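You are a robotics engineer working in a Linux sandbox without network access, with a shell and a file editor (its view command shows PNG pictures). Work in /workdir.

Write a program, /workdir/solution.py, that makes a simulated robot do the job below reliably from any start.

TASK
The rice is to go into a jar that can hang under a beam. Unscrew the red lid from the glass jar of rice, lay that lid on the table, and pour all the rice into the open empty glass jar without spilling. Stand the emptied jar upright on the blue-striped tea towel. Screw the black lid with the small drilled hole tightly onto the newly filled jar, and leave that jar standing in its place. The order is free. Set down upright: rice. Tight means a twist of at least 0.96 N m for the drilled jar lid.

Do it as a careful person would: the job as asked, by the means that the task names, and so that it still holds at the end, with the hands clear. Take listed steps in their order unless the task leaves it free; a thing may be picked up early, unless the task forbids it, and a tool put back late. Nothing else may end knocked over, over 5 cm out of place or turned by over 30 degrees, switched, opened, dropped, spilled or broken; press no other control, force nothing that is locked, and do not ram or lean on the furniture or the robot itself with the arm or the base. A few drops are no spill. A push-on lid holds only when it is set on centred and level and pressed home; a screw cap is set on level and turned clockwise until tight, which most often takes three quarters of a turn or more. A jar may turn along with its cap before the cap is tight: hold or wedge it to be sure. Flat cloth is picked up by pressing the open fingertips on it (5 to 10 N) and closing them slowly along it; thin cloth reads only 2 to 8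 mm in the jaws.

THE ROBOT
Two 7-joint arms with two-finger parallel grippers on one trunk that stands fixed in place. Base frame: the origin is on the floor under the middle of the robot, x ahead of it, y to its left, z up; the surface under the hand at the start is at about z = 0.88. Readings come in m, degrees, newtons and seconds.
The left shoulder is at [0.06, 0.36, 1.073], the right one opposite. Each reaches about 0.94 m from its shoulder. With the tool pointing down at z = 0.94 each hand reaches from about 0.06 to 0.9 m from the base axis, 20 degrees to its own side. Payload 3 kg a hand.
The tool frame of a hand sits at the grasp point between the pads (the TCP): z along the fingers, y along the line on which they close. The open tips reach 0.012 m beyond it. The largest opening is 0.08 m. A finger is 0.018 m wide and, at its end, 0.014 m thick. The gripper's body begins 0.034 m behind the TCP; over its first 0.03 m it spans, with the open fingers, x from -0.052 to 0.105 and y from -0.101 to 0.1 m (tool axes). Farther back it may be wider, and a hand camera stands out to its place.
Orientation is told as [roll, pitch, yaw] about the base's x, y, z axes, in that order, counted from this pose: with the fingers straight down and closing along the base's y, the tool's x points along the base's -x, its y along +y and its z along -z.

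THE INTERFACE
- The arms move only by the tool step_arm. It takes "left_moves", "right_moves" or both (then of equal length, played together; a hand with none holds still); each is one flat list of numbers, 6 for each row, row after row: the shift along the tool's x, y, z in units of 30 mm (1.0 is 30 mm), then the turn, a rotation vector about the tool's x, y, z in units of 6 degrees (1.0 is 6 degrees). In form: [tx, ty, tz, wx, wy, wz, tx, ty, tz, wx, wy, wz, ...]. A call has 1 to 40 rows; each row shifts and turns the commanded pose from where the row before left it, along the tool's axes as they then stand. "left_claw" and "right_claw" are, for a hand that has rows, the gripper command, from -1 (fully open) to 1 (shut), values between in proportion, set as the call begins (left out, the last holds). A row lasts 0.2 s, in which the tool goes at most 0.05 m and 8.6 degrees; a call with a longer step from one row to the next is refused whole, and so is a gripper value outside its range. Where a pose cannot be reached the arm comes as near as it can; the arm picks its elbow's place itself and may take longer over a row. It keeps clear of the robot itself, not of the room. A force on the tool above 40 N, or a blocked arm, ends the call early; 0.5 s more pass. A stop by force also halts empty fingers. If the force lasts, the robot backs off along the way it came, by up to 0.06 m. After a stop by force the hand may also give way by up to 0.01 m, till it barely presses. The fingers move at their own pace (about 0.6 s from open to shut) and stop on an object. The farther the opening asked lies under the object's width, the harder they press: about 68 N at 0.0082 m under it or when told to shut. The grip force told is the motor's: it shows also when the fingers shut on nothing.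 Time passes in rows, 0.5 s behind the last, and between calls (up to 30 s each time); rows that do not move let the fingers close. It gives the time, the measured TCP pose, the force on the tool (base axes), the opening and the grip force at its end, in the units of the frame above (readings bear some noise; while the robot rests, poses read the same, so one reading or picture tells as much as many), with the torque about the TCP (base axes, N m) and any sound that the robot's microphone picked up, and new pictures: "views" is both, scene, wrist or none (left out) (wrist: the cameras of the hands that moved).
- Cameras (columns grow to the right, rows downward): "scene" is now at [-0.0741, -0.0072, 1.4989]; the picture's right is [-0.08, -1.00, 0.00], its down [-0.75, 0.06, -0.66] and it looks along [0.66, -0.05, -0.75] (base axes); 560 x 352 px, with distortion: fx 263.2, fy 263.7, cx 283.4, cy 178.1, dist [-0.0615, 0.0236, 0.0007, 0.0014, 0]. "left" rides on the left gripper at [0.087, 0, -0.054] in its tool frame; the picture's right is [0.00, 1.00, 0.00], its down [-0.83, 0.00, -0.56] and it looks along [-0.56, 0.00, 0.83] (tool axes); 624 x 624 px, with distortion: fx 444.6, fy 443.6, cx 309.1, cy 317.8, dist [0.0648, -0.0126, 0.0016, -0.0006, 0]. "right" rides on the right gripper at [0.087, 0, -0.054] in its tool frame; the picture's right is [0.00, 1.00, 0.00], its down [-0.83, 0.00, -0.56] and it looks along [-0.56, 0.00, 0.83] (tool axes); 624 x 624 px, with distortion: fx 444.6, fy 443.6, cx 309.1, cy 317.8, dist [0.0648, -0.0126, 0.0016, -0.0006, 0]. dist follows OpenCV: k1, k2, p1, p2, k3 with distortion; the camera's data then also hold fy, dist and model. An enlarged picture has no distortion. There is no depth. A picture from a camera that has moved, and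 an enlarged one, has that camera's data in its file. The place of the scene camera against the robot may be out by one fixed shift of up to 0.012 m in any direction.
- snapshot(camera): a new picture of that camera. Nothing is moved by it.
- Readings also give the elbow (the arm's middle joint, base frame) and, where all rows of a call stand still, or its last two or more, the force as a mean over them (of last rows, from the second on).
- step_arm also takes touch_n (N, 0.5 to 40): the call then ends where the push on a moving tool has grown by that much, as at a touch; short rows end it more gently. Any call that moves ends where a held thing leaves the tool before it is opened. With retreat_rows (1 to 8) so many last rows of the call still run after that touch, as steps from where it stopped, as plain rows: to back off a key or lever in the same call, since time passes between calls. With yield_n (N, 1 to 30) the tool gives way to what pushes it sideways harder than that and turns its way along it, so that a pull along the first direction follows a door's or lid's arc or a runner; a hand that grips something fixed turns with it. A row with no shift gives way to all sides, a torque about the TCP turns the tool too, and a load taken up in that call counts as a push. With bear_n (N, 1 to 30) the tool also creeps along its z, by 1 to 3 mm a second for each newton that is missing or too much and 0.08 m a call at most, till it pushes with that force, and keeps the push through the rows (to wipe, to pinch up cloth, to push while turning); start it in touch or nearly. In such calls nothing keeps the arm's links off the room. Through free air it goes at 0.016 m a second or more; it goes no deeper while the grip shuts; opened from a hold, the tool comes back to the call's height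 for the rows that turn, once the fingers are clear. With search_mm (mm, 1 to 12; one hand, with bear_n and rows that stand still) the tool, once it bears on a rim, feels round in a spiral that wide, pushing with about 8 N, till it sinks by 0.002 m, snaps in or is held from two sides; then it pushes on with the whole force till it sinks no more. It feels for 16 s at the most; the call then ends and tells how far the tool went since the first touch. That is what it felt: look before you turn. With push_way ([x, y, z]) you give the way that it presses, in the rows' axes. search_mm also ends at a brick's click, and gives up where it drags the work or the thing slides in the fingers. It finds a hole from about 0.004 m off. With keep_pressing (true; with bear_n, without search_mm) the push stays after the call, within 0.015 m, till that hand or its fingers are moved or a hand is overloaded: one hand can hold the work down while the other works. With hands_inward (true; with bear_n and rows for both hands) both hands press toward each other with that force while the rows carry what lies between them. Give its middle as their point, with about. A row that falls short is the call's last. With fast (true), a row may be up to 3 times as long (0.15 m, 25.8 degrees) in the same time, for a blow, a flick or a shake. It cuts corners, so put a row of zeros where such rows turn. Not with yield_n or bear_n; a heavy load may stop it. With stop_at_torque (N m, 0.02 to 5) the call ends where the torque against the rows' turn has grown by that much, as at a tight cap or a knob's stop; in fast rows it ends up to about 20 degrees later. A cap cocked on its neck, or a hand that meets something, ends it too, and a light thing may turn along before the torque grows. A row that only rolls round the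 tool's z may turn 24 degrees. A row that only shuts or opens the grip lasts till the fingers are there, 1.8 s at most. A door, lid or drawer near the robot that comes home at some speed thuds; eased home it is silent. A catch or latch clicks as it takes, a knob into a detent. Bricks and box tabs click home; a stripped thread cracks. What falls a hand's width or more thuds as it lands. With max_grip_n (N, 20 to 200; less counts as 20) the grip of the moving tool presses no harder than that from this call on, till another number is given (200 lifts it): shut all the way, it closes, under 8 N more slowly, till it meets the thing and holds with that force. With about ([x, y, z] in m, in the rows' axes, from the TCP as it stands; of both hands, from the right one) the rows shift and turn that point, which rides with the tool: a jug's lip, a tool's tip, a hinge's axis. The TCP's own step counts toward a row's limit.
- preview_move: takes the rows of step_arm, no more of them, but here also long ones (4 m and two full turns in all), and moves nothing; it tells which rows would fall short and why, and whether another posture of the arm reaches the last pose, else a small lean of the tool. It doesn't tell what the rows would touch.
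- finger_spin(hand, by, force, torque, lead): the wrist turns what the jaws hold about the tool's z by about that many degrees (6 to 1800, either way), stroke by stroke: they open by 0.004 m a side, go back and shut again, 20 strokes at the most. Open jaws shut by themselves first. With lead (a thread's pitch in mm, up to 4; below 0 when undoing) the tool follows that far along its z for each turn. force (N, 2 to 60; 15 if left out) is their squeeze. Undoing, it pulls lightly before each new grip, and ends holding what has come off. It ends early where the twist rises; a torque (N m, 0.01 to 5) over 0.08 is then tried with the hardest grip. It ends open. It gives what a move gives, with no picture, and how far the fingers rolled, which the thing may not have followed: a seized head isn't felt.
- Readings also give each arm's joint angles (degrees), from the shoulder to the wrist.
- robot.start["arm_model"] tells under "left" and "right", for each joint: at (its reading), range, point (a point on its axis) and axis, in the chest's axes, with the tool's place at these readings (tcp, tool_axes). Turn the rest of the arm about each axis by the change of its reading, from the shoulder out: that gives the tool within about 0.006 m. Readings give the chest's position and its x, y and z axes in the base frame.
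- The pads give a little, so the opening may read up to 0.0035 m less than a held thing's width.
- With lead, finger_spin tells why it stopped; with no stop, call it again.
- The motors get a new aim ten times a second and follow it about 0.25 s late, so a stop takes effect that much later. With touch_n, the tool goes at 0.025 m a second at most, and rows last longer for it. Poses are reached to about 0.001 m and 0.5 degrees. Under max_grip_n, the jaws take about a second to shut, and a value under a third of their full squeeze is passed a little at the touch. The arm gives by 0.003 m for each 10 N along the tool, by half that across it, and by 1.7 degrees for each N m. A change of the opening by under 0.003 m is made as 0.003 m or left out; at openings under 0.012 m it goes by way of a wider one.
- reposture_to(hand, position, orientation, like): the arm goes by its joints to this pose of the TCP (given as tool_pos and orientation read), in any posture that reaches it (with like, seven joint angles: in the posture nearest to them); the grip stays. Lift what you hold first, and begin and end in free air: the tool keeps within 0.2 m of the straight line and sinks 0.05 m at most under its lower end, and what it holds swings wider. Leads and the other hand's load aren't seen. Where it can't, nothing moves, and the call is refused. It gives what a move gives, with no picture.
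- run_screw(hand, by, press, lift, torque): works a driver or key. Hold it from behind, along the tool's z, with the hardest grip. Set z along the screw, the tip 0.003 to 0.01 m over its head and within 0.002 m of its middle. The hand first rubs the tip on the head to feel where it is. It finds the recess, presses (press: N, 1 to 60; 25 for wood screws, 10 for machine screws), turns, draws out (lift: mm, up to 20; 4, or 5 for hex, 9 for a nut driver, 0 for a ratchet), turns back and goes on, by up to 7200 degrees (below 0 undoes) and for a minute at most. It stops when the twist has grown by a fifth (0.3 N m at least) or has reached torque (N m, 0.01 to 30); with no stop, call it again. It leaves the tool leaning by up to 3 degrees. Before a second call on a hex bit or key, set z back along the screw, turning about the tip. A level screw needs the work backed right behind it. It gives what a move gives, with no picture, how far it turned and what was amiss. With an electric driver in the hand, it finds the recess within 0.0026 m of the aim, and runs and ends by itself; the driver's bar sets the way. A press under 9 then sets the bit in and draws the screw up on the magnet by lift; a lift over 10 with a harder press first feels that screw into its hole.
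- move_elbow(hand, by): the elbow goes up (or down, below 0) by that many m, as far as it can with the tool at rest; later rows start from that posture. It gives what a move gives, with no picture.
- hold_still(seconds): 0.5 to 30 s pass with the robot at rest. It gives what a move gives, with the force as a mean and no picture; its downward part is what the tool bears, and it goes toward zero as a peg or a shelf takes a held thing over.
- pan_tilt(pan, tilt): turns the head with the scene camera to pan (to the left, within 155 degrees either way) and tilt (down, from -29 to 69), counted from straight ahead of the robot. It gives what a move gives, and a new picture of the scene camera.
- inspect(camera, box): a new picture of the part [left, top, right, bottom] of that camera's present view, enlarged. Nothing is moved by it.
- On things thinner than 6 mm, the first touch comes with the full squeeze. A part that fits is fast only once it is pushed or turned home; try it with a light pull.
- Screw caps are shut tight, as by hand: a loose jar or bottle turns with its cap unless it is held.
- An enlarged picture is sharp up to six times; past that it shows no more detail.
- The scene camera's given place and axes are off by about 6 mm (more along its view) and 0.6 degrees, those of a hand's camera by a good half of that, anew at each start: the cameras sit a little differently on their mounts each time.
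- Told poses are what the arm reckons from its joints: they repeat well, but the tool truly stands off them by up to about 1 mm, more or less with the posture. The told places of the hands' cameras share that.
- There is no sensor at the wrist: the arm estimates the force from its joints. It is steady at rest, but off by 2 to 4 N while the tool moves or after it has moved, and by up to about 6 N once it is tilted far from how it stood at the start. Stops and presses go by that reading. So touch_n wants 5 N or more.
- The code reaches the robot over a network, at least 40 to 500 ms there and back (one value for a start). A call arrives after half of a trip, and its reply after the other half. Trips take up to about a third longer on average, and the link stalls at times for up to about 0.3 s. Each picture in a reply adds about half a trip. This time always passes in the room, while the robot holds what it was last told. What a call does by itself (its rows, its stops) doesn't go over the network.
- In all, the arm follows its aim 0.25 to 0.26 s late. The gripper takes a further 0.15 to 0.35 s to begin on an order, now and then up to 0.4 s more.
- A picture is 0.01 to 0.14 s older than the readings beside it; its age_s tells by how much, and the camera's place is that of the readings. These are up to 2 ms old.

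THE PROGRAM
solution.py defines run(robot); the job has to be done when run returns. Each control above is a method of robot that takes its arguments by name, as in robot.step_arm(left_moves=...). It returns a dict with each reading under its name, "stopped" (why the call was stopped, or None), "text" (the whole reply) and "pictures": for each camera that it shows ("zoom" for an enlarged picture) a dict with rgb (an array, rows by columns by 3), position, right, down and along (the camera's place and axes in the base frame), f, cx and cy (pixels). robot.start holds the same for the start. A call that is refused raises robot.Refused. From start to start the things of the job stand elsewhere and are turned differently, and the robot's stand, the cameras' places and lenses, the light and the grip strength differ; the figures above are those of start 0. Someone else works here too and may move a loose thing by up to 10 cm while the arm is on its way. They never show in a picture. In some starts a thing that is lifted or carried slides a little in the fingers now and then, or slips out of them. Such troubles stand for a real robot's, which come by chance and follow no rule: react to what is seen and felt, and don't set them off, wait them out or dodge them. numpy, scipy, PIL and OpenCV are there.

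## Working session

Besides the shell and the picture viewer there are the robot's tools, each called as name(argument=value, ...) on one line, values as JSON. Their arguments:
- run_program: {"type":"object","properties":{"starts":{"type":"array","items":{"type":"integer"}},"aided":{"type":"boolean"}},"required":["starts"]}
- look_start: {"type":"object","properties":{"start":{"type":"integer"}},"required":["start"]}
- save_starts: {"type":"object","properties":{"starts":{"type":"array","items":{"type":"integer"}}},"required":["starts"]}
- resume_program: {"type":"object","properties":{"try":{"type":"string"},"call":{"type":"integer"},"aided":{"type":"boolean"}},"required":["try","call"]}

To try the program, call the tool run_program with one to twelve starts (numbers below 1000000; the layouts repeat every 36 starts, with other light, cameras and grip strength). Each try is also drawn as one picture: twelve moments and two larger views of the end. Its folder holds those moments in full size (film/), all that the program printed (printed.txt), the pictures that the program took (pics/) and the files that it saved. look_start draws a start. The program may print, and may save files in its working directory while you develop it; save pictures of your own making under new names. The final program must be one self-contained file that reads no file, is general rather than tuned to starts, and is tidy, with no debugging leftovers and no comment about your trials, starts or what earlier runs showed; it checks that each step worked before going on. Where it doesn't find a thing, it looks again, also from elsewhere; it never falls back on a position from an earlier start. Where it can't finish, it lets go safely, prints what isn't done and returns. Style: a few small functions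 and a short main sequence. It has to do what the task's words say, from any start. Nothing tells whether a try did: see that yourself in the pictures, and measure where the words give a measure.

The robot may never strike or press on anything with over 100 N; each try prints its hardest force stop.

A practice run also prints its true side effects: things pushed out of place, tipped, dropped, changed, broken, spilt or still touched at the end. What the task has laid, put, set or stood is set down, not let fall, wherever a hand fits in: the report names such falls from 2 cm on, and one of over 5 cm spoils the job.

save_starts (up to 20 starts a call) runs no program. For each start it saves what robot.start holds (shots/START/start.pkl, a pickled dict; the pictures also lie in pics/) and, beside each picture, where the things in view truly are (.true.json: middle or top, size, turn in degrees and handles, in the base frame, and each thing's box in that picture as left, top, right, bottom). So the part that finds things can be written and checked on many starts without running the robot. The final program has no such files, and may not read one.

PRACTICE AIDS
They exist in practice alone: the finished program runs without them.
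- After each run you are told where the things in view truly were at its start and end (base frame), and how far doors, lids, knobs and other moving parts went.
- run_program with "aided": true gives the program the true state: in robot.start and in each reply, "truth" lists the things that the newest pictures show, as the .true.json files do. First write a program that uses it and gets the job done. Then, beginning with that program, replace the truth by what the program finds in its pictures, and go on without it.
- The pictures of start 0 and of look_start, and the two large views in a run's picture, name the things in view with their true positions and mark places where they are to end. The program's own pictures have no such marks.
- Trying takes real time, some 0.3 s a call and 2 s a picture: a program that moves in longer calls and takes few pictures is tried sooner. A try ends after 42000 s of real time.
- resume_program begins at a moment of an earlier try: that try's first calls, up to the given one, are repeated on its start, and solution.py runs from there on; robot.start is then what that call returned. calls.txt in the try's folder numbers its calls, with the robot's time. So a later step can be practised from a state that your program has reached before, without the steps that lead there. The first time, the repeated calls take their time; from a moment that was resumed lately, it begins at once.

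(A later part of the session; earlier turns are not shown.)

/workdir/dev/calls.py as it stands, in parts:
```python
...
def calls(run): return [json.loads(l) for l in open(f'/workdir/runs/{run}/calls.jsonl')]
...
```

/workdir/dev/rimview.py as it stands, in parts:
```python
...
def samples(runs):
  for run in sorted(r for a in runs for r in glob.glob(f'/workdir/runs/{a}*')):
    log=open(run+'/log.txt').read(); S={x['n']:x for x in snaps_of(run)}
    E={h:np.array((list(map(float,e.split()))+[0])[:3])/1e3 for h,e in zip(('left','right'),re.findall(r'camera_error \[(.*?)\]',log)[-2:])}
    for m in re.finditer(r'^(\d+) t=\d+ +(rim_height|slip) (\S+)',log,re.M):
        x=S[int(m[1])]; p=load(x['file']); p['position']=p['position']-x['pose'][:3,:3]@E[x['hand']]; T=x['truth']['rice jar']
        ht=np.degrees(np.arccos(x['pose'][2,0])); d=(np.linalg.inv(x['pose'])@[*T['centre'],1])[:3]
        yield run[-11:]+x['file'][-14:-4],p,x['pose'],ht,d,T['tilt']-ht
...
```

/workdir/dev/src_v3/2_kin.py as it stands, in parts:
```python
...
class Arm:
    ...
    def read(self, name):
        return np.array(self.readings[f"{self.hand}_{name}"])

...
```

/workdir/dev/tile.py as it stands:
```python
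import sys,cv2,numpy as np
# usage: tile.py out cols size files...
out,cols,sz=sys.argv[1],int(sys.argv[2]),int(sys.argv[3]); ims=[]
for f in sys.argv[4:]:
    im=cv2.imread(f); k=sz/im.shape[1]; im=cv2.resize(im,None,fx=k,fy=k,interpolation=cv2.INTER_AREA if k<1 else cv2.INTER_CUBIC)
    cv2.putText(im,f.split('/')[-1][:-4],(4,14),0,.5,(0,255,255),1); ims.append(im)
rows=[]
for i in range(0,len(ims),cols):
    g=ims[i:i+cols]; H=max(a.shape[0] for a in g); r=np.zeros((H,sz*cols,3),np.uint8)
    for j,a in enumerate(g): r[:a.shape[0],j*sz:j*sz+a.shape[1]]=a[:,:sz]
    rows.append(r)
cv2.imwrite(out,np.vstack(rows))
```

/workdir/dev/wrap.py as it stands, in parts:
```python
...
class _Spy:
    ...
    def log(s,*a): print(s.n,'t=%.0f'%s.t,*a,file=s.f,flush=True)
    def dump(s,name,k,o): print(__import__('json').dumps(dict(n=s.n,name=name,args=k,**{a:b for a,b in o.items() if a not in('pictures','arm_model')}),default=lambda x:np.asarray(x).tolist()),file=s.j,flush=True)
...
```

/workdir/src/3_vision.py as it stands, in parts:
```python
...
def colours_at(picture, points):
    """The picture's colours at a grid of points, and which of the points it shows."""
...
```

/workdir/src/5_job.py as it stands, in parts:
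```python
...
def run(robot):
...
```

run_program(starts=[65,42,72,73,74,76], aided=true)

```text
start 65: the program ran to its end; ended at 635 s after 320 calls; force stops 0; side effects: none; picture: runs/032_start65/film.png
truly, at the start (base frame, m): rice jar middle [0.461, -0.192, 0.942], turned -172.0 degrees; jam jar middle [0.375, 0.03, 0.942], turned 78.0 degrees; tea towel middle [0.722, 0.199, 0.881], its own corners [[0.538, 0.329, 0.882], [0.536, 0.086, 0.881], [0.897, 0.077, 0.882], [0.9, 0.32, 0.882]], 100% lying open; jar lid middle [0.461, -0.192, 1.001], turned -172.0 degrees; timber block middle [0.59, -0.21, 0.902], turned -86.0 degrees; drill driver chuck middle [0.663, -0.505, 1.098], turned to 0.0 degrees (shut 0.0, open 360.0)
truly, at the end (base frame, m): rice jar middle [0.733, 0.189, 0.943], turned -165.0 degrees; jam jar middle [0.373, 0.028, 0.942], turned 74.0 degrees; tea towel middle [0.722, 0.199, 0.881], its own corners [[0.538, 0.329, 0.882], [0.536, 0.086, 0.881], [0.897, 0.077, 0.882], [0.9, 0.32, 0.882]], 100% lying open; gear slider middle [0.614, -0.591, 1.133], slid to 0.0 (shut 0.0, open 0.01); drill driver chuck middle [0.663, -0.505, 1.098], turned to 0.0 degrees (shut 0.0, open 360.0); drill driver direction switch middle [0.617, -0.576, 1.062], slid to 0.004 (shut -0.004, open 0.004); drill driver middle [0.61, -0.586, 1.017], turned 55.0 degrees; drill driver trigger middle [0.63, -0.563, 1.043], slid to -0.0 (shut 0.0, open 0.009)
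truly, parts that move: drill driver chuck turns from 0 (shut) to 360 (open) degrees: 0 at the start, 0 to 0 on the way, 0 at the end; gear slider slides from 0 (shut) to 10 (open) mm: 0 at the start, 0 to 0 on the way, 0 at the end; drill driver direction switch slides from -4 (shut) to 4 (open) mm: 4 at the start, 4 to 4 on the way, 4 at the end; drill driver trigger slides from 0 (shut) to 9 (open) mm: -0 at the start, -0 to -0 on the way, -0 at the end; drill driver battery release turns from 0 (shut) to 10 (open) degrees: -0 at the start, -0 to -0 on the way, -0 at the end
While pouring the rice: the rice jar slipped out of the hand.
Done.

start 42: the program ran to its end; ended at 475 s after 232 calls; force stops 0; side effects: none; picture: runs/032_start42/film.png
truly, at the start (base frame, m): rice jar middle [0.291, -0.147, 0.942], turned -135.0 degrees; jam jar middle [0.34, 0.006, 0.942], turned -114.0 degrees; tea towel middle [0.672, 0.25, 0.881], its own corners [[0.488, 0.379, 0.882], [0.486, 0.136, 0.881], [0.847, 0.127, 0.882], [0.85, 0.37, 0.882]], 100% lying open; drill driver chuck middle [0.613, -0.455, 1.098], turned to 0.0 degrees (shut 0.0, open 360.0); jar lid middle [0.291, -0.147, 1.001], turned -135.0 degrees; timber block middle [0.54, -0.16, 0.902], turned -86.0 degrees; drill driver trigger middle [0.58, -0.513, 1.043], slid to -0.0 (shut 0.0, open 0.009)
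truly, at the end (base frame, m): rice jar middle [0.694, 0.243, 0.943], turned -75.0 degrees; jam jar middle [0.337, 0.008, 0.942], turned -120.0 degrees; tea towel middle [0.672, 0.25, 0.881], its own corners [[0.488, 0.379, 0.882], [0.486, 0.136, 0.881], [0.847, 0.127, 0.882], [0.85, 0.37, 0.882]], 100% lying open; gear slider middle [0.564, -0.54, 1.133], slid to 0.0 (shut 0.0, open 0.01); drill driver chuck middle [0.613, -0.455, 1.098], turned to 0.0 degrees (shut 0.0, open 360.0); drill driver middle [0.56, -0.536, 1.017], turned 55.0 degrees; drill driver trigger middle [0.58, -0.513, 1.043], slid to -0.0 (shut 0.0, open 0.009); battery pack middle [0.574, -0.523, 0.906], turned 53.0 degrees
truly, parts that move: drill driver chuck turns from 0 (shut) to 360 (open) degrees: 0 at the start, 0 to 0 on the way, 0 at the end; drill driver trigger slides from 0 (shut) to 9 (open) mm: -0 at the start, -0 to -0 on the way, -0 at the end; drill driver battery release turns from 0 (shut) to 10 (open) degrees: -0 at the start, -0 to -0 on the way, -0 at the end; drill driver direction switch slides from -4 (shut) to 4 (open) mm: 4 at the start, 4 to 4 on the way, 4 at the end; gear slider slides from 0 (shut) to 10 (open) mm: 0 at the start, 0 to 0 on the way, 0 at the end
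Done.

start 72: the program ran to its end; ended at 552 s after 280 calls; force stops 2, the hardest at 72 N; side effects: none; picture: runs/032_start72/film.png
truly, at the start (base frame, m): rice jar middle [0.339, -0.392, 0.942], turned 103.0 degrees; jam jar middle [0.226, -0.087, 0.942], turned -48.0 degrees; tea towel middle [0.672, 0.149, 0.881], its own corners [[0.488, 0.279, 0.882], [0.486, 0.036, 0.881], [0.847, 0.027, 0.882], [0.85, 0.27, 0.882]], 100% lying open; drill driver chuck middle [0.613, -0.555, 1.098], turned to 0.0 degrees (shut 0.0, open 360.0); gear slider middle [0.564, -0.641, 1.133], slid to 0.0 (shut 0.0, open 0.01); jar lid middle [0.339, -0.392, 1.001], turned 103.0 degrees; drill driver direction switch middle [0.567, -0.626, 1.062], slid to 0.004 (shut -0.004, open 0.004); drill driver trigger middle [0.58, -0.613, 1.043], slid to -0.0 (shut 0.0, open 0.009); drill driver middle [0.56, -0.636, 1.017], turned 55.0 degrees; wood screw middle [0.514, -0.45, 0.887], turned 16.0 degrees; timber block middle [0.54, -0.26, 0.902], turned -86.0 degrees; wood screw middle [0.503, -0.45, 0.887], turned -29.0 degrees; wood screw middle [0.528, -0.451, 0.887], turned -19.0 degrees; wood screw middle [0.546, -0.449, 0.887], turned 166.0 degrees; screw tin middle [0.53, -0.45, 0.888], turned -90.0 degrees; wood screw middle [0.557, -0.451, 0.887], turned -149.0 degrees
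truly, at the end (base frame, m): rice jar middle [0.579, 0.147, 0.943], turned 74.0 degrees; jam jar middle [0.227, -0.086, 0.942], turned -47.0 degrees; tea towel middle [0.672, 0.149, 0.881], its own corners [[0.488, 0.279, 0.882], [0.486, 0.036, 0.881], [0.847, 0.027, 0.882], [0.85, 0.27, 0.882]], 100% lying open; gear slider middle [0.564, -0.641, 1.133], slid to 0.0 (shut 0.0, open 0.01); drill driver chuck middle [0.613, -0.555, 1.098], turned to 0.0 degrees (shut 0.0, open 360.0); drill driver direction switch middle [0.567, -0.626, 1.062], slid to 0.004 (shut -0.004, open 0.004); drill driver middle [0.56, -0.636, 1.017], turned 55.0 degrees; drill driver trigger middle [0.58, -0.613, 1.043], slid to -0.0 (shut 0.0, open 0.009); drill driver battery release middle [0.602, -0.574, 0.91], turned to -0.0 degrees (shut 0.0, open 10.0)
truly, parts that move: drill driver chuck turns from 0 (shut) to 360 (open) degrees: 0 at the start, 0 to 0 on the way, 0 at the end; gear slider slides from 0 (shut) to 10 (open) mm: 0 at the start, 0 to 0 on the way, 0 at the end; drill driver direction switch slides from -4 (shut) to 4 (open) mm: 4 at the start, 4 to 4 on the way, 4 at the end; drill driver trigger slides from 0 (shut) to 9 (open) mm: -0 at the start, -0 to -0 on the way, -0 at the end; drill driver battery release turns from 0 (shut) to 10 (open) degrees: -0 at the start, -0 to -0 on the way, -0 at the end
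While laying the red lid on the table: the right arm did not get through: stopped in row 16 (right hand): the force on the tool passed its limit at 40 N (the readings are from after the stop); the commanded pose is now the measured one.
Done.

start 73: the program ran to its end; ended at 560 s after 264 calls; force stops 0; side effects: none; picture: runs/032_start73/film.png
truly, at the start (base frame, m): rice jar middle [0.361, -0.346, 0.942], turned 161.0 degrees; jam jar middle [0.344, -0.096, 0.942], turned -82.0 degrees; tea towel middle [0.672, 0.2, 0.881], its own corners [[0.488, 0.329, 0.882], [0.486, 0.086, 0.881], [0.847, 0.077, 0.882], [0.85, 0.32, 0.882]], 100% lying open; drill driver chuck middle [0.613, -0.505, 1.098], turned to 0.0 degrees (shut 0.0, open 360.0); jar lid middle [0.361, -0.346, 1.001], turned 161.0 degrees; gear slider middle [0.564, -0.59, 1.133], slid to 0.0 (shut 0.0, open 0.01); drill driver direction switch middle [0.568, -0.576, 1.062], slid to 0.004 (shut -0.004, open 0.004); drill driver trigger middle [0.58, -0.563, 1.043], slid to -0.0 (shut 0.0, open 0.009); drill driver middle [0.56, -0.586, 1.017], turned 55.0 degrees; timber block middle [0.54, -0.21, 0.902], turned -86.0 degrees
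truly, at the end (base frame, m): rice jar middle [0.58, 0.2, 0.943], turned 104.0 degrees; jam jar middle [0.343, -0.097, 0.942], turned -84.0 degrees; tea towel middle [0.672, 0.2, 0.881], its own corners [[0.488, 0.329, 0.882], [0.486, 0.086, 0.881], [0.847, 0.077, 0.882], [0.85, 0.32, 0.882]], 100% lying open; gear slider middle [0.564, -0.59, 1.133], slid to 0.0 (shut 0.0, open 0.01); drill driver chuck middle [0.613, -0.505, 1.098], turned to 0.0 degrees (shut 0.0, open 360.0); drill driver middle [0.56, -0.586, 1.017], turned 55.0 degrees; drill driver trigger middle [0.58, -0.563, 1.043], slid to -0.0 (shut 0.0, open 0.009); battery pack middle [0.574, -0.573, 0.906], turned 53.0 degrees
truly, parts that move: drill driver chuck turns from 0 (shut) to 360 (open) degrees: 0 at the start, 0 to 0 on the way, 0 at the end; gear slider slides from 0 (shut) to 10 (open) mm: 0 at the start, 0 to 0 on the way, 0 at the end; drill driver direction switch slides from -4 (shut) to 4 (open) mm: 4 at the start, 4 to 4 on the way, 4 at the end; drill driver trigger slides from 0 (shut) to 9 (open) mm: -0 at the start, -0 to -0 on the way, -0 at the end; drill driver battery release turns from 0 (shut) to 10 (open) degrees: -0 at the start, -0 to -0 on the way, -0 at the end
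Done.

start 74: the program ran to its end; ended at 517 s after 282 calls; force stops 1, the hardest at 65 N; side effects: none; picture: runs/032_start74/film.png
truly, at the start (base frame, m): rice jar middle [0.25, 0.007, 0.942], turned 132.0 degrees; jam jar middle [0.432, 0.014, 0.942], turned 91.0 degrees; tea towel middle [0.672, 0.2, 0.881], its own corners [[0.488, 0.329, 0.882], [0.486, 0.086, 0.881], [0.847, 0.077, 0.882], [0.85, 0.32, 0.882]], 100% lying open; jar lid middle [0.25, 0.007, 1.001], turned 132.0 degrees
truly, at the end (base frame, m): rice jar middle [0.69, 0.234, 0.943], turned 104.0 degrees; jam jar middle [0.431, 0.014, 0.942], turned 88.0 degrees; tea towel middle [0.672, 0.2, 0.881], its own corners [[0.488, 0.329, 0.882], [0.486, 0.086, 0.881], [0.847, 0.077, 0.882], [0.85, 0.32, 0.882]], 100% lying open; gear slider middle [0.564, -0.59, 1.133], slid to 0.0 (shut 0.0, open 0.01); drill driver chuck middle [0.613, -0.505, 1.098], turned to 0.0 degrees (shut 0.0, open 360.0); drill driver middle [0.56, -0.586, 1.017], turned 55.0 degrees; battery pack middle [0.574, -0.573, 0.906], turned 53.0 degrees; drill driver battery release middle [0.602, -0.524, 0.91], turned to -0.0 degrees (shut 0.0, open 10.0)
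truly, parts that move: drill driver chuck turns from 0 (shut) to 360 (open) degrees: 0 at the start, 0 to 0 on the way, 0 at the end; drill driver battery release turns from 0 (shut) to 10 (open) degrees: -0 at the start, -0 to -0 on the way, -0 at the end; drill driver trigger slides from 0 (shut) to 9 (open) mm: -0 at the start, -0 to -0 on the way, -0 at the end; gear slider slides from 0 (shut) to 10 (open) mm: 0 at the start, 0 to 0 on the way, 0 at the end
While laying the red lid on the table: the left arm did not get through: stopped in row 1 (left hand): the force on the tool passed its limit at 65 N (the readings are from after the stop); the commanded pose is now the measured one.
Done.

start 76: the program ran to its end; ended at 473 s after 229 calls; force stops 0; side effects: none; picture: runs/032_start76/film.png
truly, at the start (base frame, m): rice jar middle [0.443, -0.045, 0.942], turned -91.0 degrees; jam jar middle [0.277, -0.176, 0.942], turned -47.0 degrees; tea towel middle [0.672, 0.2, 0.881], its own corners [[0.488, 0.329, 0.882], [0.486, 0.086, 0.881], [0.847, 0.077, 0.882], [0.85, 0.32, 0.882]], 100% lying open; jar lid middle [0.443, -0.045, 1.001], turned -92.0 degrees; drill driver chuck middle [0.613, -0.505, 1.098], turned to 0.0 degrees (shut 0.0, open 360.0); timber block middle [0.54, -0.21, 0.902], turned -86.0 degrees
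truly, at the end (base frame, m): rice jar middle [0.58, 0.196, 0.943], turned -61.0 degrees; jam jar middle [0.277, -0.178, 0.942], turned -49.0 degrees; tea towel middle [0.672, 0.2, 0.881], its own corners [[0.488, 0.329, 0.882], [0.486, 0.086, 0.881], [0.847, 0.077, 0.882], [0.85, 0.32, 0.882]], 100% lying open; gear slider middle [0.564, -0.59, 1.133], slid to 0.0 (shut 0.0, open 0.01); drill driver chuck middle [0.613, -0.505, 1.098], turned to 0.0 degrees (shut 0.0, open 360.0); drill driver middle [0.56, -0.586, 1.017], turned 55.0 degrees; drill driver trigger middle [0.58, -0.563, 1.043], slid to -0.0 (shut 0.0, open 0.009); battery pack middle [0.574, -0.573, 0.906], turned 53.0 degrees
truly, parts that move: drill driver chuck turns from 0 (shut) to 360 (open) degrees: 0 at the start, 0 to 0 on the way, 0 at the end; drill driver trigger slides from 0 (shut) to 9 (open) mm: -0 at the start, -0 to -0 on the way, -0 at the end; drill driver battery release turns from 0 (shut) to 10 (open) degrees: -0 at the start, -0 to -0 on the way, -0 at the end; gear slider slides from 0 (shut) to 10 (open) mm: 0 at the start, 0 to 0 on the way, 0 at the end; drill driver direction switch slides from -4 (shut) to 4 (open) mm: 4 at the start, 4 to 4 on the way, 4 at the end
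Done.
```

```bash
cd /workdir; python3 dev/sum.py 032 | cut -c1-230; for s in 72 74; do grep -B9 -A14 "lay_lid *$" runs/032_start$s/log.txt | cut -c1-200 | head -36; echo; done; grep -B8 -A22 "slipped" runs/032_start65/log.txt | cut -c1-170|head -50
```

```text
== 032_start42 ['230', 't=471']
  cam ['[-1.5091 -1.7153  4.    ]', '[ 2.523  -2.4687  2.    ]'] min match 0.66 errs 0 1 1 1 1 1 1 1 0 1 2 1 2 0
  slips -4,0.0/-2,0 -4,0.0/-2,0 -4,0.0/-2,0 -4,0.0/-1,-0 -2,1.5/-2,0 -3,0.0/-2,-0 -3,0.0/-2,0
   214 t=440    right [0.3381, 0.0092, 1.007] F [0.6, -0.5, 0.0] Tz -0.19 -0.12 w 0.0684 g 67.5 ight hand): the torque grew by the amount asked; the commanded pose is now th
== 032_start65 ['318', 't=630']
  cam ['[ 0.1256 -5.6219 -2.    ]', '[-2.1716 -3.4629  2.    ]'] min match 0.61 errs 1 1 1 1 2 1 2 2 2 3 0 0 0 2 1 0 2 2 1 1 0
  slips -2,0.0/-1,0 -2,0.0/-2,0 -1,0.0/-2,-0 -1,0.0/-1,0 -1,-1.5/-2,-0 -1,0.0/-1,-0 -1,-1.5/-1,0
   131 t=224 shift rice jar  
   141 t=271    moved rice jar [0.453, -0.188, 0.942] tilt 0 FREE (was [0.462, -0.191, 0.943])
   141 t=271   !! carry the rice jar slipped out of the hand 
   141 t=271   !! shift the rice jar slipped out of the hand 
   141 t=271   !! relocate the rice jar slipped out of the hand 
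   141 t=271   !! pour the rice jar slipped out of the hand 
   174 t=320 shift rice jar  
   301 t=601    right [0.3734, 0.029, 1.0079] F [-0.5, -1.1, 0.9] Tz 0.13 -0.55 w 0.0679 g 67.7 ight hand): the torque grew by the amount asked; the commanded pose is now th
== 032_start72 ['276', 't=543']
  cam ['[ 0.3903 -1.4515 -4.    ]', '[0.9462 0.6265 8.    ]'] min match 0.54 errs 2 1 0 0 0 1 2 1 0 1 1 2 2 2 1 0 1 1
  slips 0,0.0/-1,0 0,0.0/-1,0 0,0.0/-1,0 0,0.0/-1,0 0,0.0/-0,-0 0,0.0/-0,0 0,0.0/-1,0
   120 t=216   !! set_down the right arm did not get through: stopped in row 16 (right hand): the force on the tool passed its limit at 40 N (the readings are from after the
   120 t=216   !! lay_lid the right arm did not get through: stopped in row 16 (right hand): the force on the tool passed its limit at 40 N (the readings are from after the 
   124 t=224   !! set_down the right arm did not get through: stopped in row 1 (right hand): the force on the tool passed its limit at 72 N (the readings are from after the 
   130 t=237 shift red lid  
   223 t=436    left [0.2286, -0.0857, 1.0121] F [-6.3, -1.0, 7.8] Tz 0.2 0.06 w 0.0684 g 67.6  lid -118.0 [0.229, -0.085, 1.005] jar -44.0
   258 t=509    right [0.2277, -0.0861, 1.0074] F [0.8, 0.4, -0.9] Tz 0.02 0.34 w 0.0663 g 66.9 ight hand): the torque grew by the amount asked; the commanded pose is now th
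== 032_start73 ['262', 't=554']
  cam ['[ 0.5306 -0.919  -2.    ]', '[-1.8526  0.3296  4.    ]'] min match 0.51 errs 1 1 1 0 1 1 1 1 1 1 0 2 2 1 1 1
  slips -1,1.5/-0,0 14,0.0/1,-0 15,-1.5/-0,0 21,-3.0/0,-0 -2,-1.5/0,-0 -1,0.0/-1,-0 0,0.0/-0,0
   82 t=143 shift rice jar  
   244 t=518    right [0.3427, -0.097, 1.0074] F [-0.3, -0.5, 2.2] Tz -0.01 -0.69 w 0.0665 g 63.6 ight hand): the torque grew by the amount asked; the commanded pose is now 
== 032_start74 ['278', 't=510']
  cam ['[ 1.6455 -0.4378 -4.    ]', '[ 2.278  -0.3756  2.    ]'] min match 0.6 errs 1 1 1 1 1 0 1 0 1 0 1 0 1 0 4 1 1 1
  slips 0,-1.5/-2,-0 0,-1.5/-1,-0 0,-1.5/-1,-1 -3,0.0/-1,-0 -1,0.0/-1,0 -1,0.0/-1,0 -1,0.0/-1,0
   116 t=193   !! set_down the left arm did not get through: stopped in row 1 (left hand): the force on the tool passed its limit at 65 N (the readings are from after the st
   116 t=193   !! lay_lid the left arm did not get through: stopped in row 1 (left hand): the force on the tool passed its limit at 65 N (the readings are from after the sto
   128 t=215 shift red lid  
   262 t=483    right [0.4294, 0.0135, 1.007] F [1.2, 0.5, 0.4] Tz -0.45 -0.22 w 0.0679 g 68.2 ight hand): the torque grew by the amount asked; the commanded pose is now the
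== 032_start76 ['227', 't=468']
  cam ['[-2.8404 -3.6764  2.    ]', '[-5.3913 -0.8032  4.    ]'] min match 0.62 errs 1 1 1 1 0 1 0 1 0 2 3 1 2 0
  slips 0,0.0/0,-1 0,0.0/1,0 1,0.0/-0,-0 1,0.0/0,0 0,0.0/1,-0 0,0.0/1,-0 0,0.0/-0,-0
   210 t=435    left [0.2776, -0.1802, 1.0073] F [1.1, 1.4, -2.5] Tz -0.1 -0.13 w 0.0665 g 61.2 eft hand): the torque grew by the amount asked; the commanded pose is now the
84 t=142 hold rice jar
84 t=142   plan_hold rice jar [ 0.34  -0.393] 12 [('left', -90, np.float64(48.6)), ('left', -90, np.float64(48.7))] 9s
91 t=157   look left rice jar [ 0.34  -0.392] shift 1.0 match 0.74 err [1. 0.] tool [-0. -1.]
96 t=165   look right rice jar [ 0.339  -0.3925] shift 1.1 match 0.70 err [ 0.  -0.5] tool [ 0.5 -0. ]
99 t=169   look right rice jar [ 0.339 -0.392] shift 0.5 match 0.76 err [0. 0.] tool [-0.  0.]
111 t=194    right {'touch_n': 8} [0.3387, -0.3922, 1.0107] F [-0.4, -1.1, -1.9] Tz 0.16 0.2 w 0.0678 g 68.1 ght hand): the force on the tool changed by as much as was asked; the commanded pose now l
117 t=206    moved jar lid [0.34, -0.393, 1.017] tilt 0  in left [73 -2  4] in right [1 0 3]
117 t=206    right {'touch_n': 8} [0.3395, -0.3922, 1.0196] F [-0.2, -0.6, -0.5] Tz 0.06 0.32 w 0.0684 g 67.7 
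118 t=208    moved jar lid [0.339, -0.393, 1.063] tilt 0  in right [1 1 3]
118 t=208 lay_lid
118 t=208 carry right 
119 t=212 set_down right
120 t=216    right {'touch_n': 6} [0.3209, -0.5391, 0.8925] F [-1.2, 0.7, 0.0] Tz 0.25 0.49 w 0.0684 g 68.0 ight hand): the force on the tool passed its limit at 40 N (the readings are from after th
120 t=216   !! set_down the right arm did not get through: stopped in row 16 (right hand): the force on the tool passed its limit at 40 N (the readings are from after the stop); the commanded pose is 
120 t=216   !! lay_lid the right arm did not get through: stopped in row 16 (right hand): the force on the tool passed its limit at 40 N (the readings are from after the stop); the commanded pose is n
120 t=216 withdraw
120 t=216 carry right 
121 t=218 set_down right
122 t=222    right {'touch_n': 6} [0.3189, -0.5405, 0.8922] F [-1.6, -0.9, 1.6] Tz 0.06 0.73 w 0.0684 g 67.5 ight hand): the force on the tool changed by as much as was asked; the commanded pose now 
123 t=223    right {'touch_n': 6} [0.3189, -0.5407, 0.8922] F [-1.2, -1.8, -0.1] Tz -0.01 0.5 w 0.0684 g 68.0 ght hand): the force on the tool changed by as much as was asked; the commanded pose now l
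124 t=224    moved jar lid [0.318, -0.542, 0.885] tilt 0  in right [2 0 7]
124 t=224    right {'right_claw': -1} [0.3179, -0.5403, 0.8924] F [-0.1, -0.8, 0.8] Tz 0.04 0.37 w 0.0801 g 0.1 ght hand): the force on the tool passed its limit at 72 N (the readings are from after t
124 t=224   !! set_down the right arm did not get through: stopped in row 1 (right hand): the force on the tool passed its limit at 72 N (the readings are from after the stop); the commanded pose is n
130 t=237 lay_lid
130 t=237 shift red lid  
131 t=242    moved jar lid [0.321, -0.541, 0.885] tilt 0  in right [ 6 11 75]
133 t=245 pick right red lid 
134 t=245   look right red lid [ 0.3209 -0.5407] shift 2.0 match 0.54 err [-0.1  0.3] tool [-0.2  0.2]
136 t=250    right {'touch_n': 8} [0.3209, -0.5407, 0.8924] F [-0.6, -1.0, -0.1] Tz 0.09 0.1 w 0.0741 g 0.0 
137 t=252 carry right 
138 t=254    moved jar lid [0.319, -0.54, 0.925] tilt 0  in right [0 0 7]
138 t=254 set_down right
139 t=258    right {'touch_n': 6} [0.3196, -0.5394, 0.8922] F [-1.6, -0.1, 0.5] Tz -0.03 0.05 w 0.0684 g 67.4 ight hand): the force on the tool changed by as much as was asked; the commanded pose now 
140 t=259    right {'touch_n': 6} [0.3196, -0.5395, 0.8922] F [-1.3, -0.5, 0.7] Tz 0.02 0.05 w 0.0684 g 67.6 ght hand): the force on the tool changed by as much as was asked; the commanded pose now l
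142 t=264 check red lid
146 t=268   look right red lid [ 0.3191 -0.5395] shift 0.5 match 0.64 err [ 0.1 -0.5] tool [ 0.5 -0.1]

79 t=124 unscrew
79 t=124 hold rice jar
79 t=124   plan_hold rice jar [0.2522 0.0055] 1 [('right', 120, np.float64(56.2))] 5s
83 t=131   look right rice jar [0.2507 0.007 ] shift 2.1 match 0.72 err [ 0.7 -0. ] tool [0.  0.6]
90 t=141   look left rice jar [0.2507 0.0065] shift 0.5 match 0.75 err [ 0.7 -0.5] tool [-0.8  0.4]
93 t=145   look left rice jar [0.2507 0.007 ] shift 0.5 match 0.78 err [ 0.7 -0. ] tool [-0.4  0.7]
105 t=169    left {'touch_n': 8} [0.2505, 0.0073, 1.0096] F [-1.8, 1.2, 1.4] Tz -0.04 0.0 w 0.0679 g 68.1 ft hand): the force on the tool changed by as much as was asked; the commanded pose now li
111 t=180    moved jar lid [0.249, 0.007, 1.016] tilt 0  in left [ 1 -1  4] in right [73 -1  5]
111 t=180    left {'touch_n': 8} [0.2499, 0.0071, 1.0202] F [-0.7, 0.5, 0.4] Tz -0.2 -0.05 w 0.0686 g 67.5 
112 t=182 lay_lid
112 t=182 carry left 
113 t=187 set_down left
114 t=191    left {'touch_n': 6} [0.3811, 0.279, 0.8921] F [-0.3, 0.4, 0.7] Tz -0.03 -0.14 w 0.0686 g 67.8 eft hand): the force on the tool changed by as much as was asked; the commanded pose now l
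115 t=192    left {'touch_n': 6} [0.3812, 0.2789, 0.8921] F [0.7, -0.9, 0.7] Tz -0.05 -0.13 w 0.0686 g 67.9 ft hand): the force on the tool changed by as much as was asked; the commanded pose now li
116 t=193    moved jar lid [0.381, 0.279, 0.885] tilt 0  in left [1 1 7]
116 t=193    left {'left_claw': -1} [0.3799, 0.2783, 0.8924] F [0.7, -0.4, 0.1] Tz 0.02 -0.13 w 0.0749 g 0.1 ft hand): the force on the tool passed its limit at 65 N (the readings are from after the 
116 t=193   !! set_down the left arm did not get through: stopped in row 1 (left hand): the force on the tool passed its limit at 65 N (the readings are from after the stop); the commanded pose is now
116 t=193   !! lay_lid the left arm did not get through: stopped in row 1 (left hand): the force on the tool passed its limit at 65 N (the readings are from after the stop); the commanded pose is now 
116 t=193 withdraw
128 t=215 lay_lid
128 t=215 shift red lid  
132 t=231 pick right red lid 
133 t=231   look right red lid [0.3802 0.2789] shift 1.0 match 0.75 err [-0.8 -0.1] tool [-0.5 -0.6]
135 t=235    right {'touch_n': 8} [0.3798, 0.2792, 0.8916] F [0.6, 0.7, 2.8] Tz -0.13 -0.13 w 0.08 g 0.1 
136 t=237 carry right 
137 t=240 set_down right
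138 t=243    right {'touch_n': 6} [0.38, 0.2803, 0.8917] F [0.5, -1.4, 1.1] Tz -0.1 -0.14 w 0.0683 g 68.1 ight hand): the force on the tool changed by as much as was asked; the commanded pose now 
139 t=245    right {'touch_n': 6} [0.3802, 0.2803, 0.8917] F [0.4, -1.0, 1.1] Tz -0.1 -0.14 w 0.0683 g 67.6 ght hand): the force on the tool changed by as much as was asked; the commanded pose now l
141 t=249 check red lid
145 t=254   look right red lid [0.3802 0.2803] shift 0.0 match 0.72 err [0.2 0.3] tool [ 0.  -0.4]
145 t=254 pour
145 t=254 hold rice jar
145 t=254   plan_hold rice jar [0.2507 0.007 ] 1 [('right', 120, np.float64(56.3))] 2s
151 t=263   look right rice jar [0.2502 0.0075] shift 0.7 match 0.64 err [ 0.2 -0.5] tool [ 0. -0.]

131 t=224   plan_hold rice jar [ 0.47 -0.26] 0 [] 3s
131 t=224 shift rice jar  
136 t=262 pick left rice jar 
137 t=262   look left rice jar [ 0.4622 -0.1908] shift 0.7 match 0.68 err [0.2 1.3] tool [-0.2  1.2]
139 t=267    left {'touch_n': 8} [0.4632, -0.1905, 0.9974] F [-0.4, 0.9, 1.0] Tz -0.11 0.19 w 0.08 g 0.0 
140 t=269 carry left 
141 t=271    moved rice jar [0.453, -0.188, 0.942] tilt 0 FREE (was [0.462, -0.191, 0.943])
141 t=271    left {} [0.4176, -0.1796, 1.0374] F [0.3, -0.6, -0.2] Tz -0.16 0.19 w 0.0143 g 0.0 ft hand): the held thing left the tool; the commanded pose is now the meas
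141 t=271   !! carry the rice jar slipped out of the hand 
141 t=271   !! shift the rice jar slipped out of the hand 
141 t=271   !! relocate the rice jar slipped out of the hand 
141 t=271   !! pour the rice jar slipped out of the hand 
141 t=271 withdraw
148 t=284 pour
148 t=284 hold rice jar
148 t=284 survey 
148 t=284 withdraw
174 t=320   look left rice jar [ 0.454  -0.1865] shift 5.3 match 0.64 err [1.  1.5] tool [0.8 1.6]
174 t=320   plan_hold rice jar [ 0.454  -0.1865] 0 [] 3s
174 t=320 relocate rice jar
174 t=320   plan_hold rice jar [ 0.41 -0.1 ] 0 [] 3s
174 t=320   plan_hold rice jar [ 0.45 -0.15] 1 [('left', 0, np.float64(61.2))] 4s
174 t=320   plan_hold rice jar [ 0.39 -0.16] 1 [('left', 0, np.float64(65.4))] 5s
174 t=320   plan_hold rice jar [ 0.35 -0.1 ] 2 [('left', 0, np.float64(62.8)), ('left', 0, np.float64(62.9))] 6s
174 t=320   plan_hold rice jar [ 0.33 -0.16] 2 [('left', -30, np.float64(62.7)), ('left', -30, np.float64(62.8))] 6s
174 t=320   plan_hold rice jar [ 0.43 -0.21] 0 [] 4s
174 t=320   plan_hold rice jar [ 0.37 -0.22] 2 [('left', -30, np.float64(64.8)), ('left', -30, np.float64(65.0))] 4s
174 t=320   plan_hold rice jar [ 0.47 -0.26] 0 [] 3s
174 t=320 shift rice jar  
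177 t=353 pick left rice jar 
178 t=353   look left rice jar [ 0.4535 -0.1865] shift 0.5 match 0.64 err [0.5 1.5] tool [0.3 1.5]
180 t=358    left {'touch_n': 8} [0.4538, -0.1867, 0.9967] F [1.0, 0.7, 0.2] Tz -0.03 0.17 w 0.0797 g 0.0 
181 t=360 carry left 
182 t=363    moved rice jar [0.329, -0.16, 0.978] tilt 0  in left [ 0  0 59]
```

```bash
cd /workdir; cat dev/calls.py | head -20; python3 - <<'E'
import json,numpy as np
for run,h,a,b in(('032_start72','right',118,138),('032_start74','left',112,120)):
  for c in map(json.loads,open(f'/workdir/runs/{run}/calls.jsonl')):
    if a<=c['n']<=b and h+'_tool_pos' in c:
        k=c['args']; mv=k.get(h+'_moves'); print(c['n'],c['name'],{x:y for x,y in k.items() if 'moves' not in x and x not in('like','position','orientation')},mv and len(mv)//6,round(c['t'],1),c[h+'_tool_pos'],c[h+'_orientation'],c[h+'_contact_force'],c[h+'_width'],c[h+'_grip_force'],(c['stopped'] or '')[:80])
        if 'limit' in (c['stopped'] or ''): print('     ',[l for l in c['text'].split('\n') if ':' not in l[:28] or 'stop' in l][:4], c[h+'_joint angles'])
E
```

```text
import json,sys,numpy as np
def calls(run): return [json.loads(l) for l in open(f'/workdir/runs/{run}/calls.jsonl')]
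if __name__=='__main__':
    C=calls(sys.argv[1]); a,b=int(sys.argv[2]),int(sys.argv[3])
    for c in C:
        if a<=c['n']<=b:
            k={x:(np.round(y,2).tolist() if isinstance(y,list) and len(y)<8 else ('%d rows'%(len(y)//6) if isinstance(y,list) else y)) for x,y in c['args'].items()}
            h=k.get('hand') or k.get('camera') or ('left' if 'left_moves' in k else 'right')
            print(c['n'],c.get('t'),c['name'],k,'->',c.get('refused') or (c.get(h+'_tool_pos'),c.get(h+'_joint angles'),c['stopped']))
            if len(sys.argv)>4 and 'text' in c: print('   ',c['text'][:int(sys.argv[4])].replace('\n',' | '))
118 step_arm {} 3 207.7 [0.3392, -0.3922, 1.0656] [0.1, 0.2, 117.9] [-1.2, -0.4, -1.0] 0.0684 68.1 
119 step_arm {} 17 212.0 [0.3204, -0.5398, 0.9311] [0.1, 0.1, 88.4] [-1.6, 0.1, -0.3] 0.0684 68.1 
120 step_arm {'touch_n': 6} 18 216.3 [0.3209, -0.5391, 0.8925] [0.1, 0.1, 87.9] [-1.2, 0.7, 0.0] 0.0684 68.0 stopped in row 16 (right hand): the force on the tool passed its limit at 40 N (
      ["right joints allow a turn about the tool's z of: [280.0, -110.0]", 'stops so far: 1, the hardest at 40 N', 'stopped in row 16 (right hand): the force on the tool passed its limit at 40 N (the readings are from after the stop); the commanded pose is now the measured one'] [25.0, -45.6, -73.5, 165.8, -61.9, 51.1, -80.4]
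121 step_arm {} 6 218.3 [0.3194, -0.5398, 0.9315] [0.0, 0.1, 87.9] [-0.4, 0.1, -0.3] 0.0684 68.0 
122 step_arm {'touch_n': 6} 18 222.1 [0.3189, -0.5405, 0.8922] [0.0, 0.1, 87.9] [-1.6, -0.9, 1.6] 0.0684 67.5 stopped in row 15 (right hand): the force on the tool changed by as much as was 
123 step_arm {'touch_n': 6} 5 223.2 [0.3189, -0.5407, 0.8922] [0.0, 0.1, 88.0] [-1.2, -1.8, -0.1] 0.0684 68.0 stopped in row 2 (right hand): the force on the tool changed by as much as was a
124 step_arm {'right_claw': -1} 5 224.2 [0.3179, -0.5403, 0.8924] [0.1, 0.1, 88.1] [-0.1, -0.8, 0.8] 0.0801 0.1 stopped in row 1 (right hand): the force on the tool passed its limit at 72 N (t
      ["right joints allow a turn about the tool's z of: [280.0, -100.0]", 'stops so far: 2, the hardest at 72 N', 'stopped in row 1 (right hand): the force on the tool passed its limit at 72 N (the readings are from after the stop); the commanded pose is now the measured one'] [24.2, -45.5, -73.2, 166.1, -61.7, 51.1, -81.2]
125 step_arm {'left_claw': -1} None 226.1 [0.3178, -0.5403, 0.8924] [0.2, 0.1, 88.1] [0.1, -0.8, 0.7] 0.0741 0.0 
126 step_arm {} None 229.1 [0.3179, -0.5403, 0.8923] [0.2, 0.1, 88.1] [-0.6, -0.4, 0.8] 0.0741 0.1 
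127 reposture_to {'hand': 'left'} None 231.2 [0.318, -0.5402, 0.8924] [0.2, 0.1, 88.1] [-0.6, -0.1, 0.2] 0.0741 0.0 
128 reposture_to {'hand': 'left'} None 233.9 [0.318, -0.5402, 0.8923] [0.2, 0.1, 88.1] [-1.3, -0.2, 0.3] 0.0741 0.1 
129 reposture_to {'hand': 'left'} None 236.6 [0.3178, -0.5404, 0.8923] [0.2, 0.1, 88.1] [-0.4, -0.7, 0.4] 0.0741 0.1 
130 reposture_to {'hand': 'left'} None 237.4 [0.3178, -0.5404, 0.8924] [0.1, 0.1, 88.1] [-0.8, -1.0, 0.5] 0.0741 0.1 
131 reposture_to {'hand': 'right'} None 242.5 [0.3337, -0.538, 0.9597] [0.0, 0.5, 74.7] [-2.1, -0.6, -0.2] 0.0741 0.1 
132 reposture_to {'hand': 'right'} None 244.0 [0.3188, -0.5407, 1.0312] [0.0, 0.2, 59.8] [-0.8, 0.4, -0.1] 0.0741 0.1 
133 step_arm {} 1 244.8 [0.3189, -0.5406, 1.0308] [0.1, 0.2, 60.0] [-1.0, 0.4, -0.5] 0.0741 0.0 
135 step_arm {} 6 247.2 [0.3216, -0.5404, 0.9205] [-0.1, -0.2, 60.3] [-1.4, -0.1, 0.7] 0.0741 0.1 
136 step_arm {'touch_n': 8} 8 249.9 [0.3209, -0.5407, 0.8924] [0.0, -0.3, 59.8] [-0.6, -1.0, -0.1] 0.0741 0.0 
137 step_arm {'right_claw': 1} 5 251.8 [0.3209, -0.5407, 0.8924] [0.0, -0.2, 59.8] [-0.3, -1.1, 0.0] 0.0684 68.2 
138 step_arm {} 6 253.8 [0.3196, -0.5398, 0.9317] [0.0, -0.2, 59.8] [-0.6, -0.7, -0.6] 0.0684 67.7 
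112 step_arm {} 3 181.6 [0.2501, 0.0078, 1.0649] [0.0, 0.0, -31.7] [-0.1, -0.9, -0.3] 0.0686 67.7 
113 step_arm {} 25 187.4 [0.3804, 0.2785, 0.9314] [0.0, -0.2, -91.9] [-0.4, -0.4, 0.3] 0.0686 67.9 
114 step_arm {'touch_n': 6} 18 191.2 [0.3811, 0.279, 0.8921] [-0.1, -0.2, -91.9] [-0.3, 0.4, 0.7] 0.0686 67.8 stopped in row 16 (left hand): the force on the tool changed by as much as was a
115 step_arm {'touch_n': 6} 5 192.2 [0.3812, 0.2789, 0.8921] [0.0, -0.2, -91.9] [0.7, -0.9, 0.7] 0.0686 67.9 stopped in row 2 (left hand): the force on the tool changed by as much as was as
116 step_arm {'left_claw': -1} 5 193.3 [0.3799, 0.2783, 0.8924] [-0.2, -0.3, -91.7] [0.7, -0.4, 0.1] 0.0749 0.1 stopped in row 1 (left hand): the force on the tool passed its limit at 65 N (th
      ["left joints allow a turn about the tool's z of: [180.0, -190.0]", 'stops so far: 1, the hardest at 65 N', 'stopped in row 1 (left hand): the force on the tool passed its limit at 65 N (the readings are from after the stop); the commanded pose is now the measured one'] [75.2, -40.1, -73.4, 163.9, -57.4, 46.7, -38.2]
117 step_arm {'left_claw': -1} 5 195.3 [0.3801, 0.2787, 0.8923] [-0.2, -0.2, -91.8] [0.3, -0.1, 0.0] 0.08 0.1 
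118 step_arm {} 11 198.1 [0.3793, 0.2788, 1.1006] [-0.2, -0.3, -91.8] [-0.1, 0.0, -0.1] 0.08 0.0 
119 reposture_to {'hand': 'left'} None 199.8 [0.4245, 0.4007, 1.2219] [2.4, 3.8, -83.7] [-0.5, -0.1, 0.2] 0.08 0.0 
120 reposture_to {'hand': 'left'} None 201.4 [0.4478, 0.4748, 1.3055] [1.4, 5.2, -83.5] [-0.4, 0.0, -0.4] 0.08 0.1 
```

```bash
cd /workdir; grep -n "  slip " runs/032_start73/log.txt | cut -c1-100; python3 - <<'E'
exec(open('/workdir/dev/rimview.py').read().split("if __name__=='__main__':\n  out")[0])
import subprocess
f=[p['file'] for n,p,*_ in samples(['032_start73'])]
subprocess.run(['python3','dev/tile.py','dev/v.png','3','400',*f[:6]])
E
```

```text
58:156 t=332   slip -1,1.5 at 60 true -0,0 w 0.0685
59:158 t=336   slip 14,0.0 at 76 true 1,-0 w 0.0685
60:160 t=340   slip 15,-1.5 at 90 true -0,0 w 0.0685
61:162 t=344   slip 21,-3.0 at 103 true 0,-0 w 0.0685
62:164 t=348   slip -2,-1.5 at 117 true 0,-0 w 0.0685
63:166 t=352   slip -1,0.0 at 133 true -1,-0 w 0.0683
64:168 t=356   slip 0,0.0 at 150 true -0,0 w 0.0683
```

View /workdir/dev/v.png

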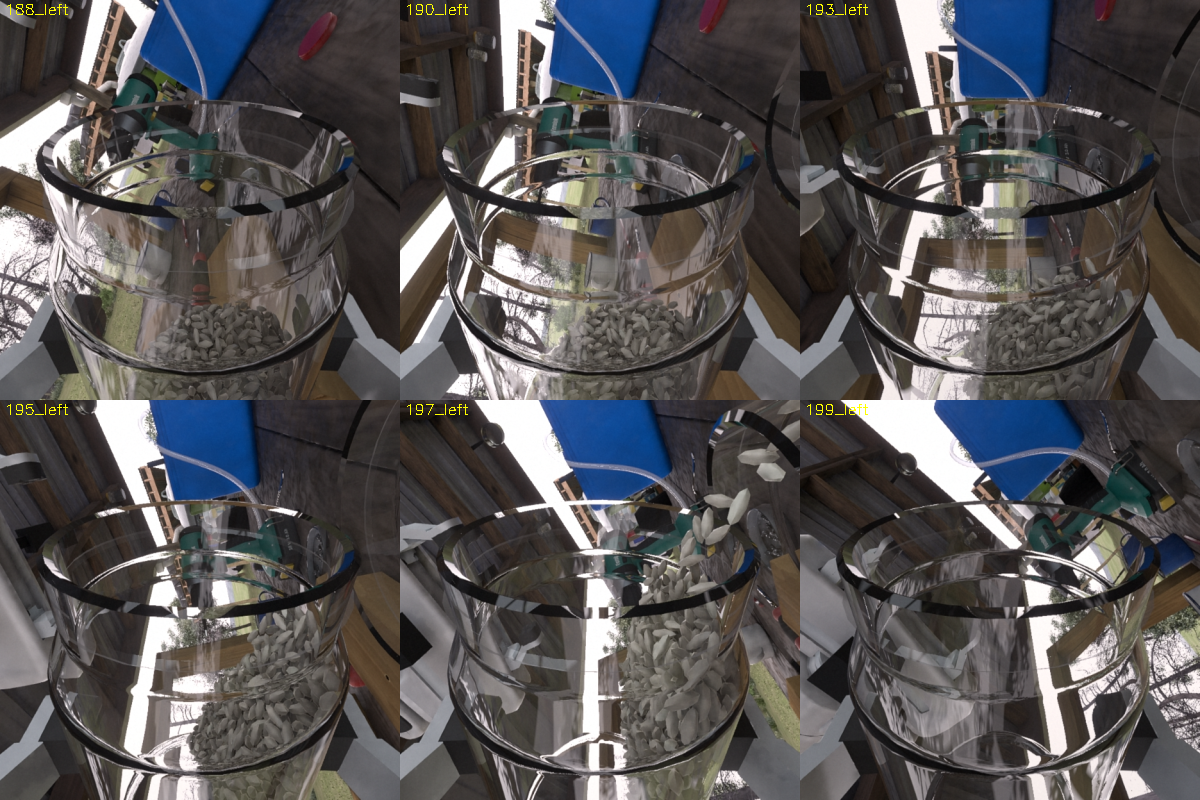

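```bash
cd /workdir; cat > dev/prof.py <<'E'
exec(open('/workdir/dev/rimview.py').read().split("if __name__=='__main__':\n  out")[0])
from itertools import product
SM=list(samples(['030','031','032'])); pickle.dump(SM,open('dev/samples.pkl','wb'))
acc=0; n=0
for name,p,pose,ht,d,roll in SM:
    if abs(roll)>3: continue
    dark=np.minimum(cv2.morphologyEx(np.log(p['rgb'].mean(2)+12),cv2.MORPH_BLACKHAT,np.ones((25,25))),1); q={**p,'rgb':dark}
    C=np.array(list(product(np.arange(-.002,.0041,.0005)+d[0]+.0625,np.arange(-.002,.0021,.0005),np.arange(-.002,.012,.0005))))
    a=np.radians(np.linspace(-176,176,60)); ring=np.column_stack([0*a,.0297*np.sin(a),-.0297*np.cos(a)])
    sc=np.prod(colours_at(q,(C[:,None]+ring)@pose[:3,:3].T+pose[:3,3]),0).mean(1); c=C[sc.argmax()]
    out=[]
    for a in(np.radians(np.linspace(-90,90,40)),np.radians(np.linspace(110,250,40))):
        h,r=np.mgrid[-.04:.004:.0005,.024:.04:.0005]; pts=np.stack([c[0]+h[...,None]+0*a,c[1]+r[...,None]*np.sin(a),c[2]-r[...,None]*np.cos(a)],-1).reshape(-1,40,3)
        out.append(np.prod(colours_at(q,pts@pose[:3,:3].T+pose[:3,3]),0).mean(1).reshape(h.shape))
    acc=acc+np.hstack(out)[::-1]; n+=1
acc/=n; cv2.imwrite('dev/v.png',cv2.applyColorMap(cv2.resize((acc*300).clip(0,255).astype(np.uint8),None,fx=8,fy=8,interpolation=0),cv2.COLORMAP_JET))
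A=acc[::-1][:,:32]; m=(A==ndimage.maximum_filter(A,7))&(A>.25); print([(round(h[i,j],4),round(r[i,j],4),round(A[i,j],2)) for i,j in zip(*np.nonzero(m))])
E
python3 dev/prof.py
```

```text
[(np.float64(-0.027), np.float64(0.035), np.float32(0.51)), (np.float64(-0.0175), np.float64(0.029), np.float32(0.36)), (np.float64(0.0), np.float64(0.0295), np.float32(0.76))]
```

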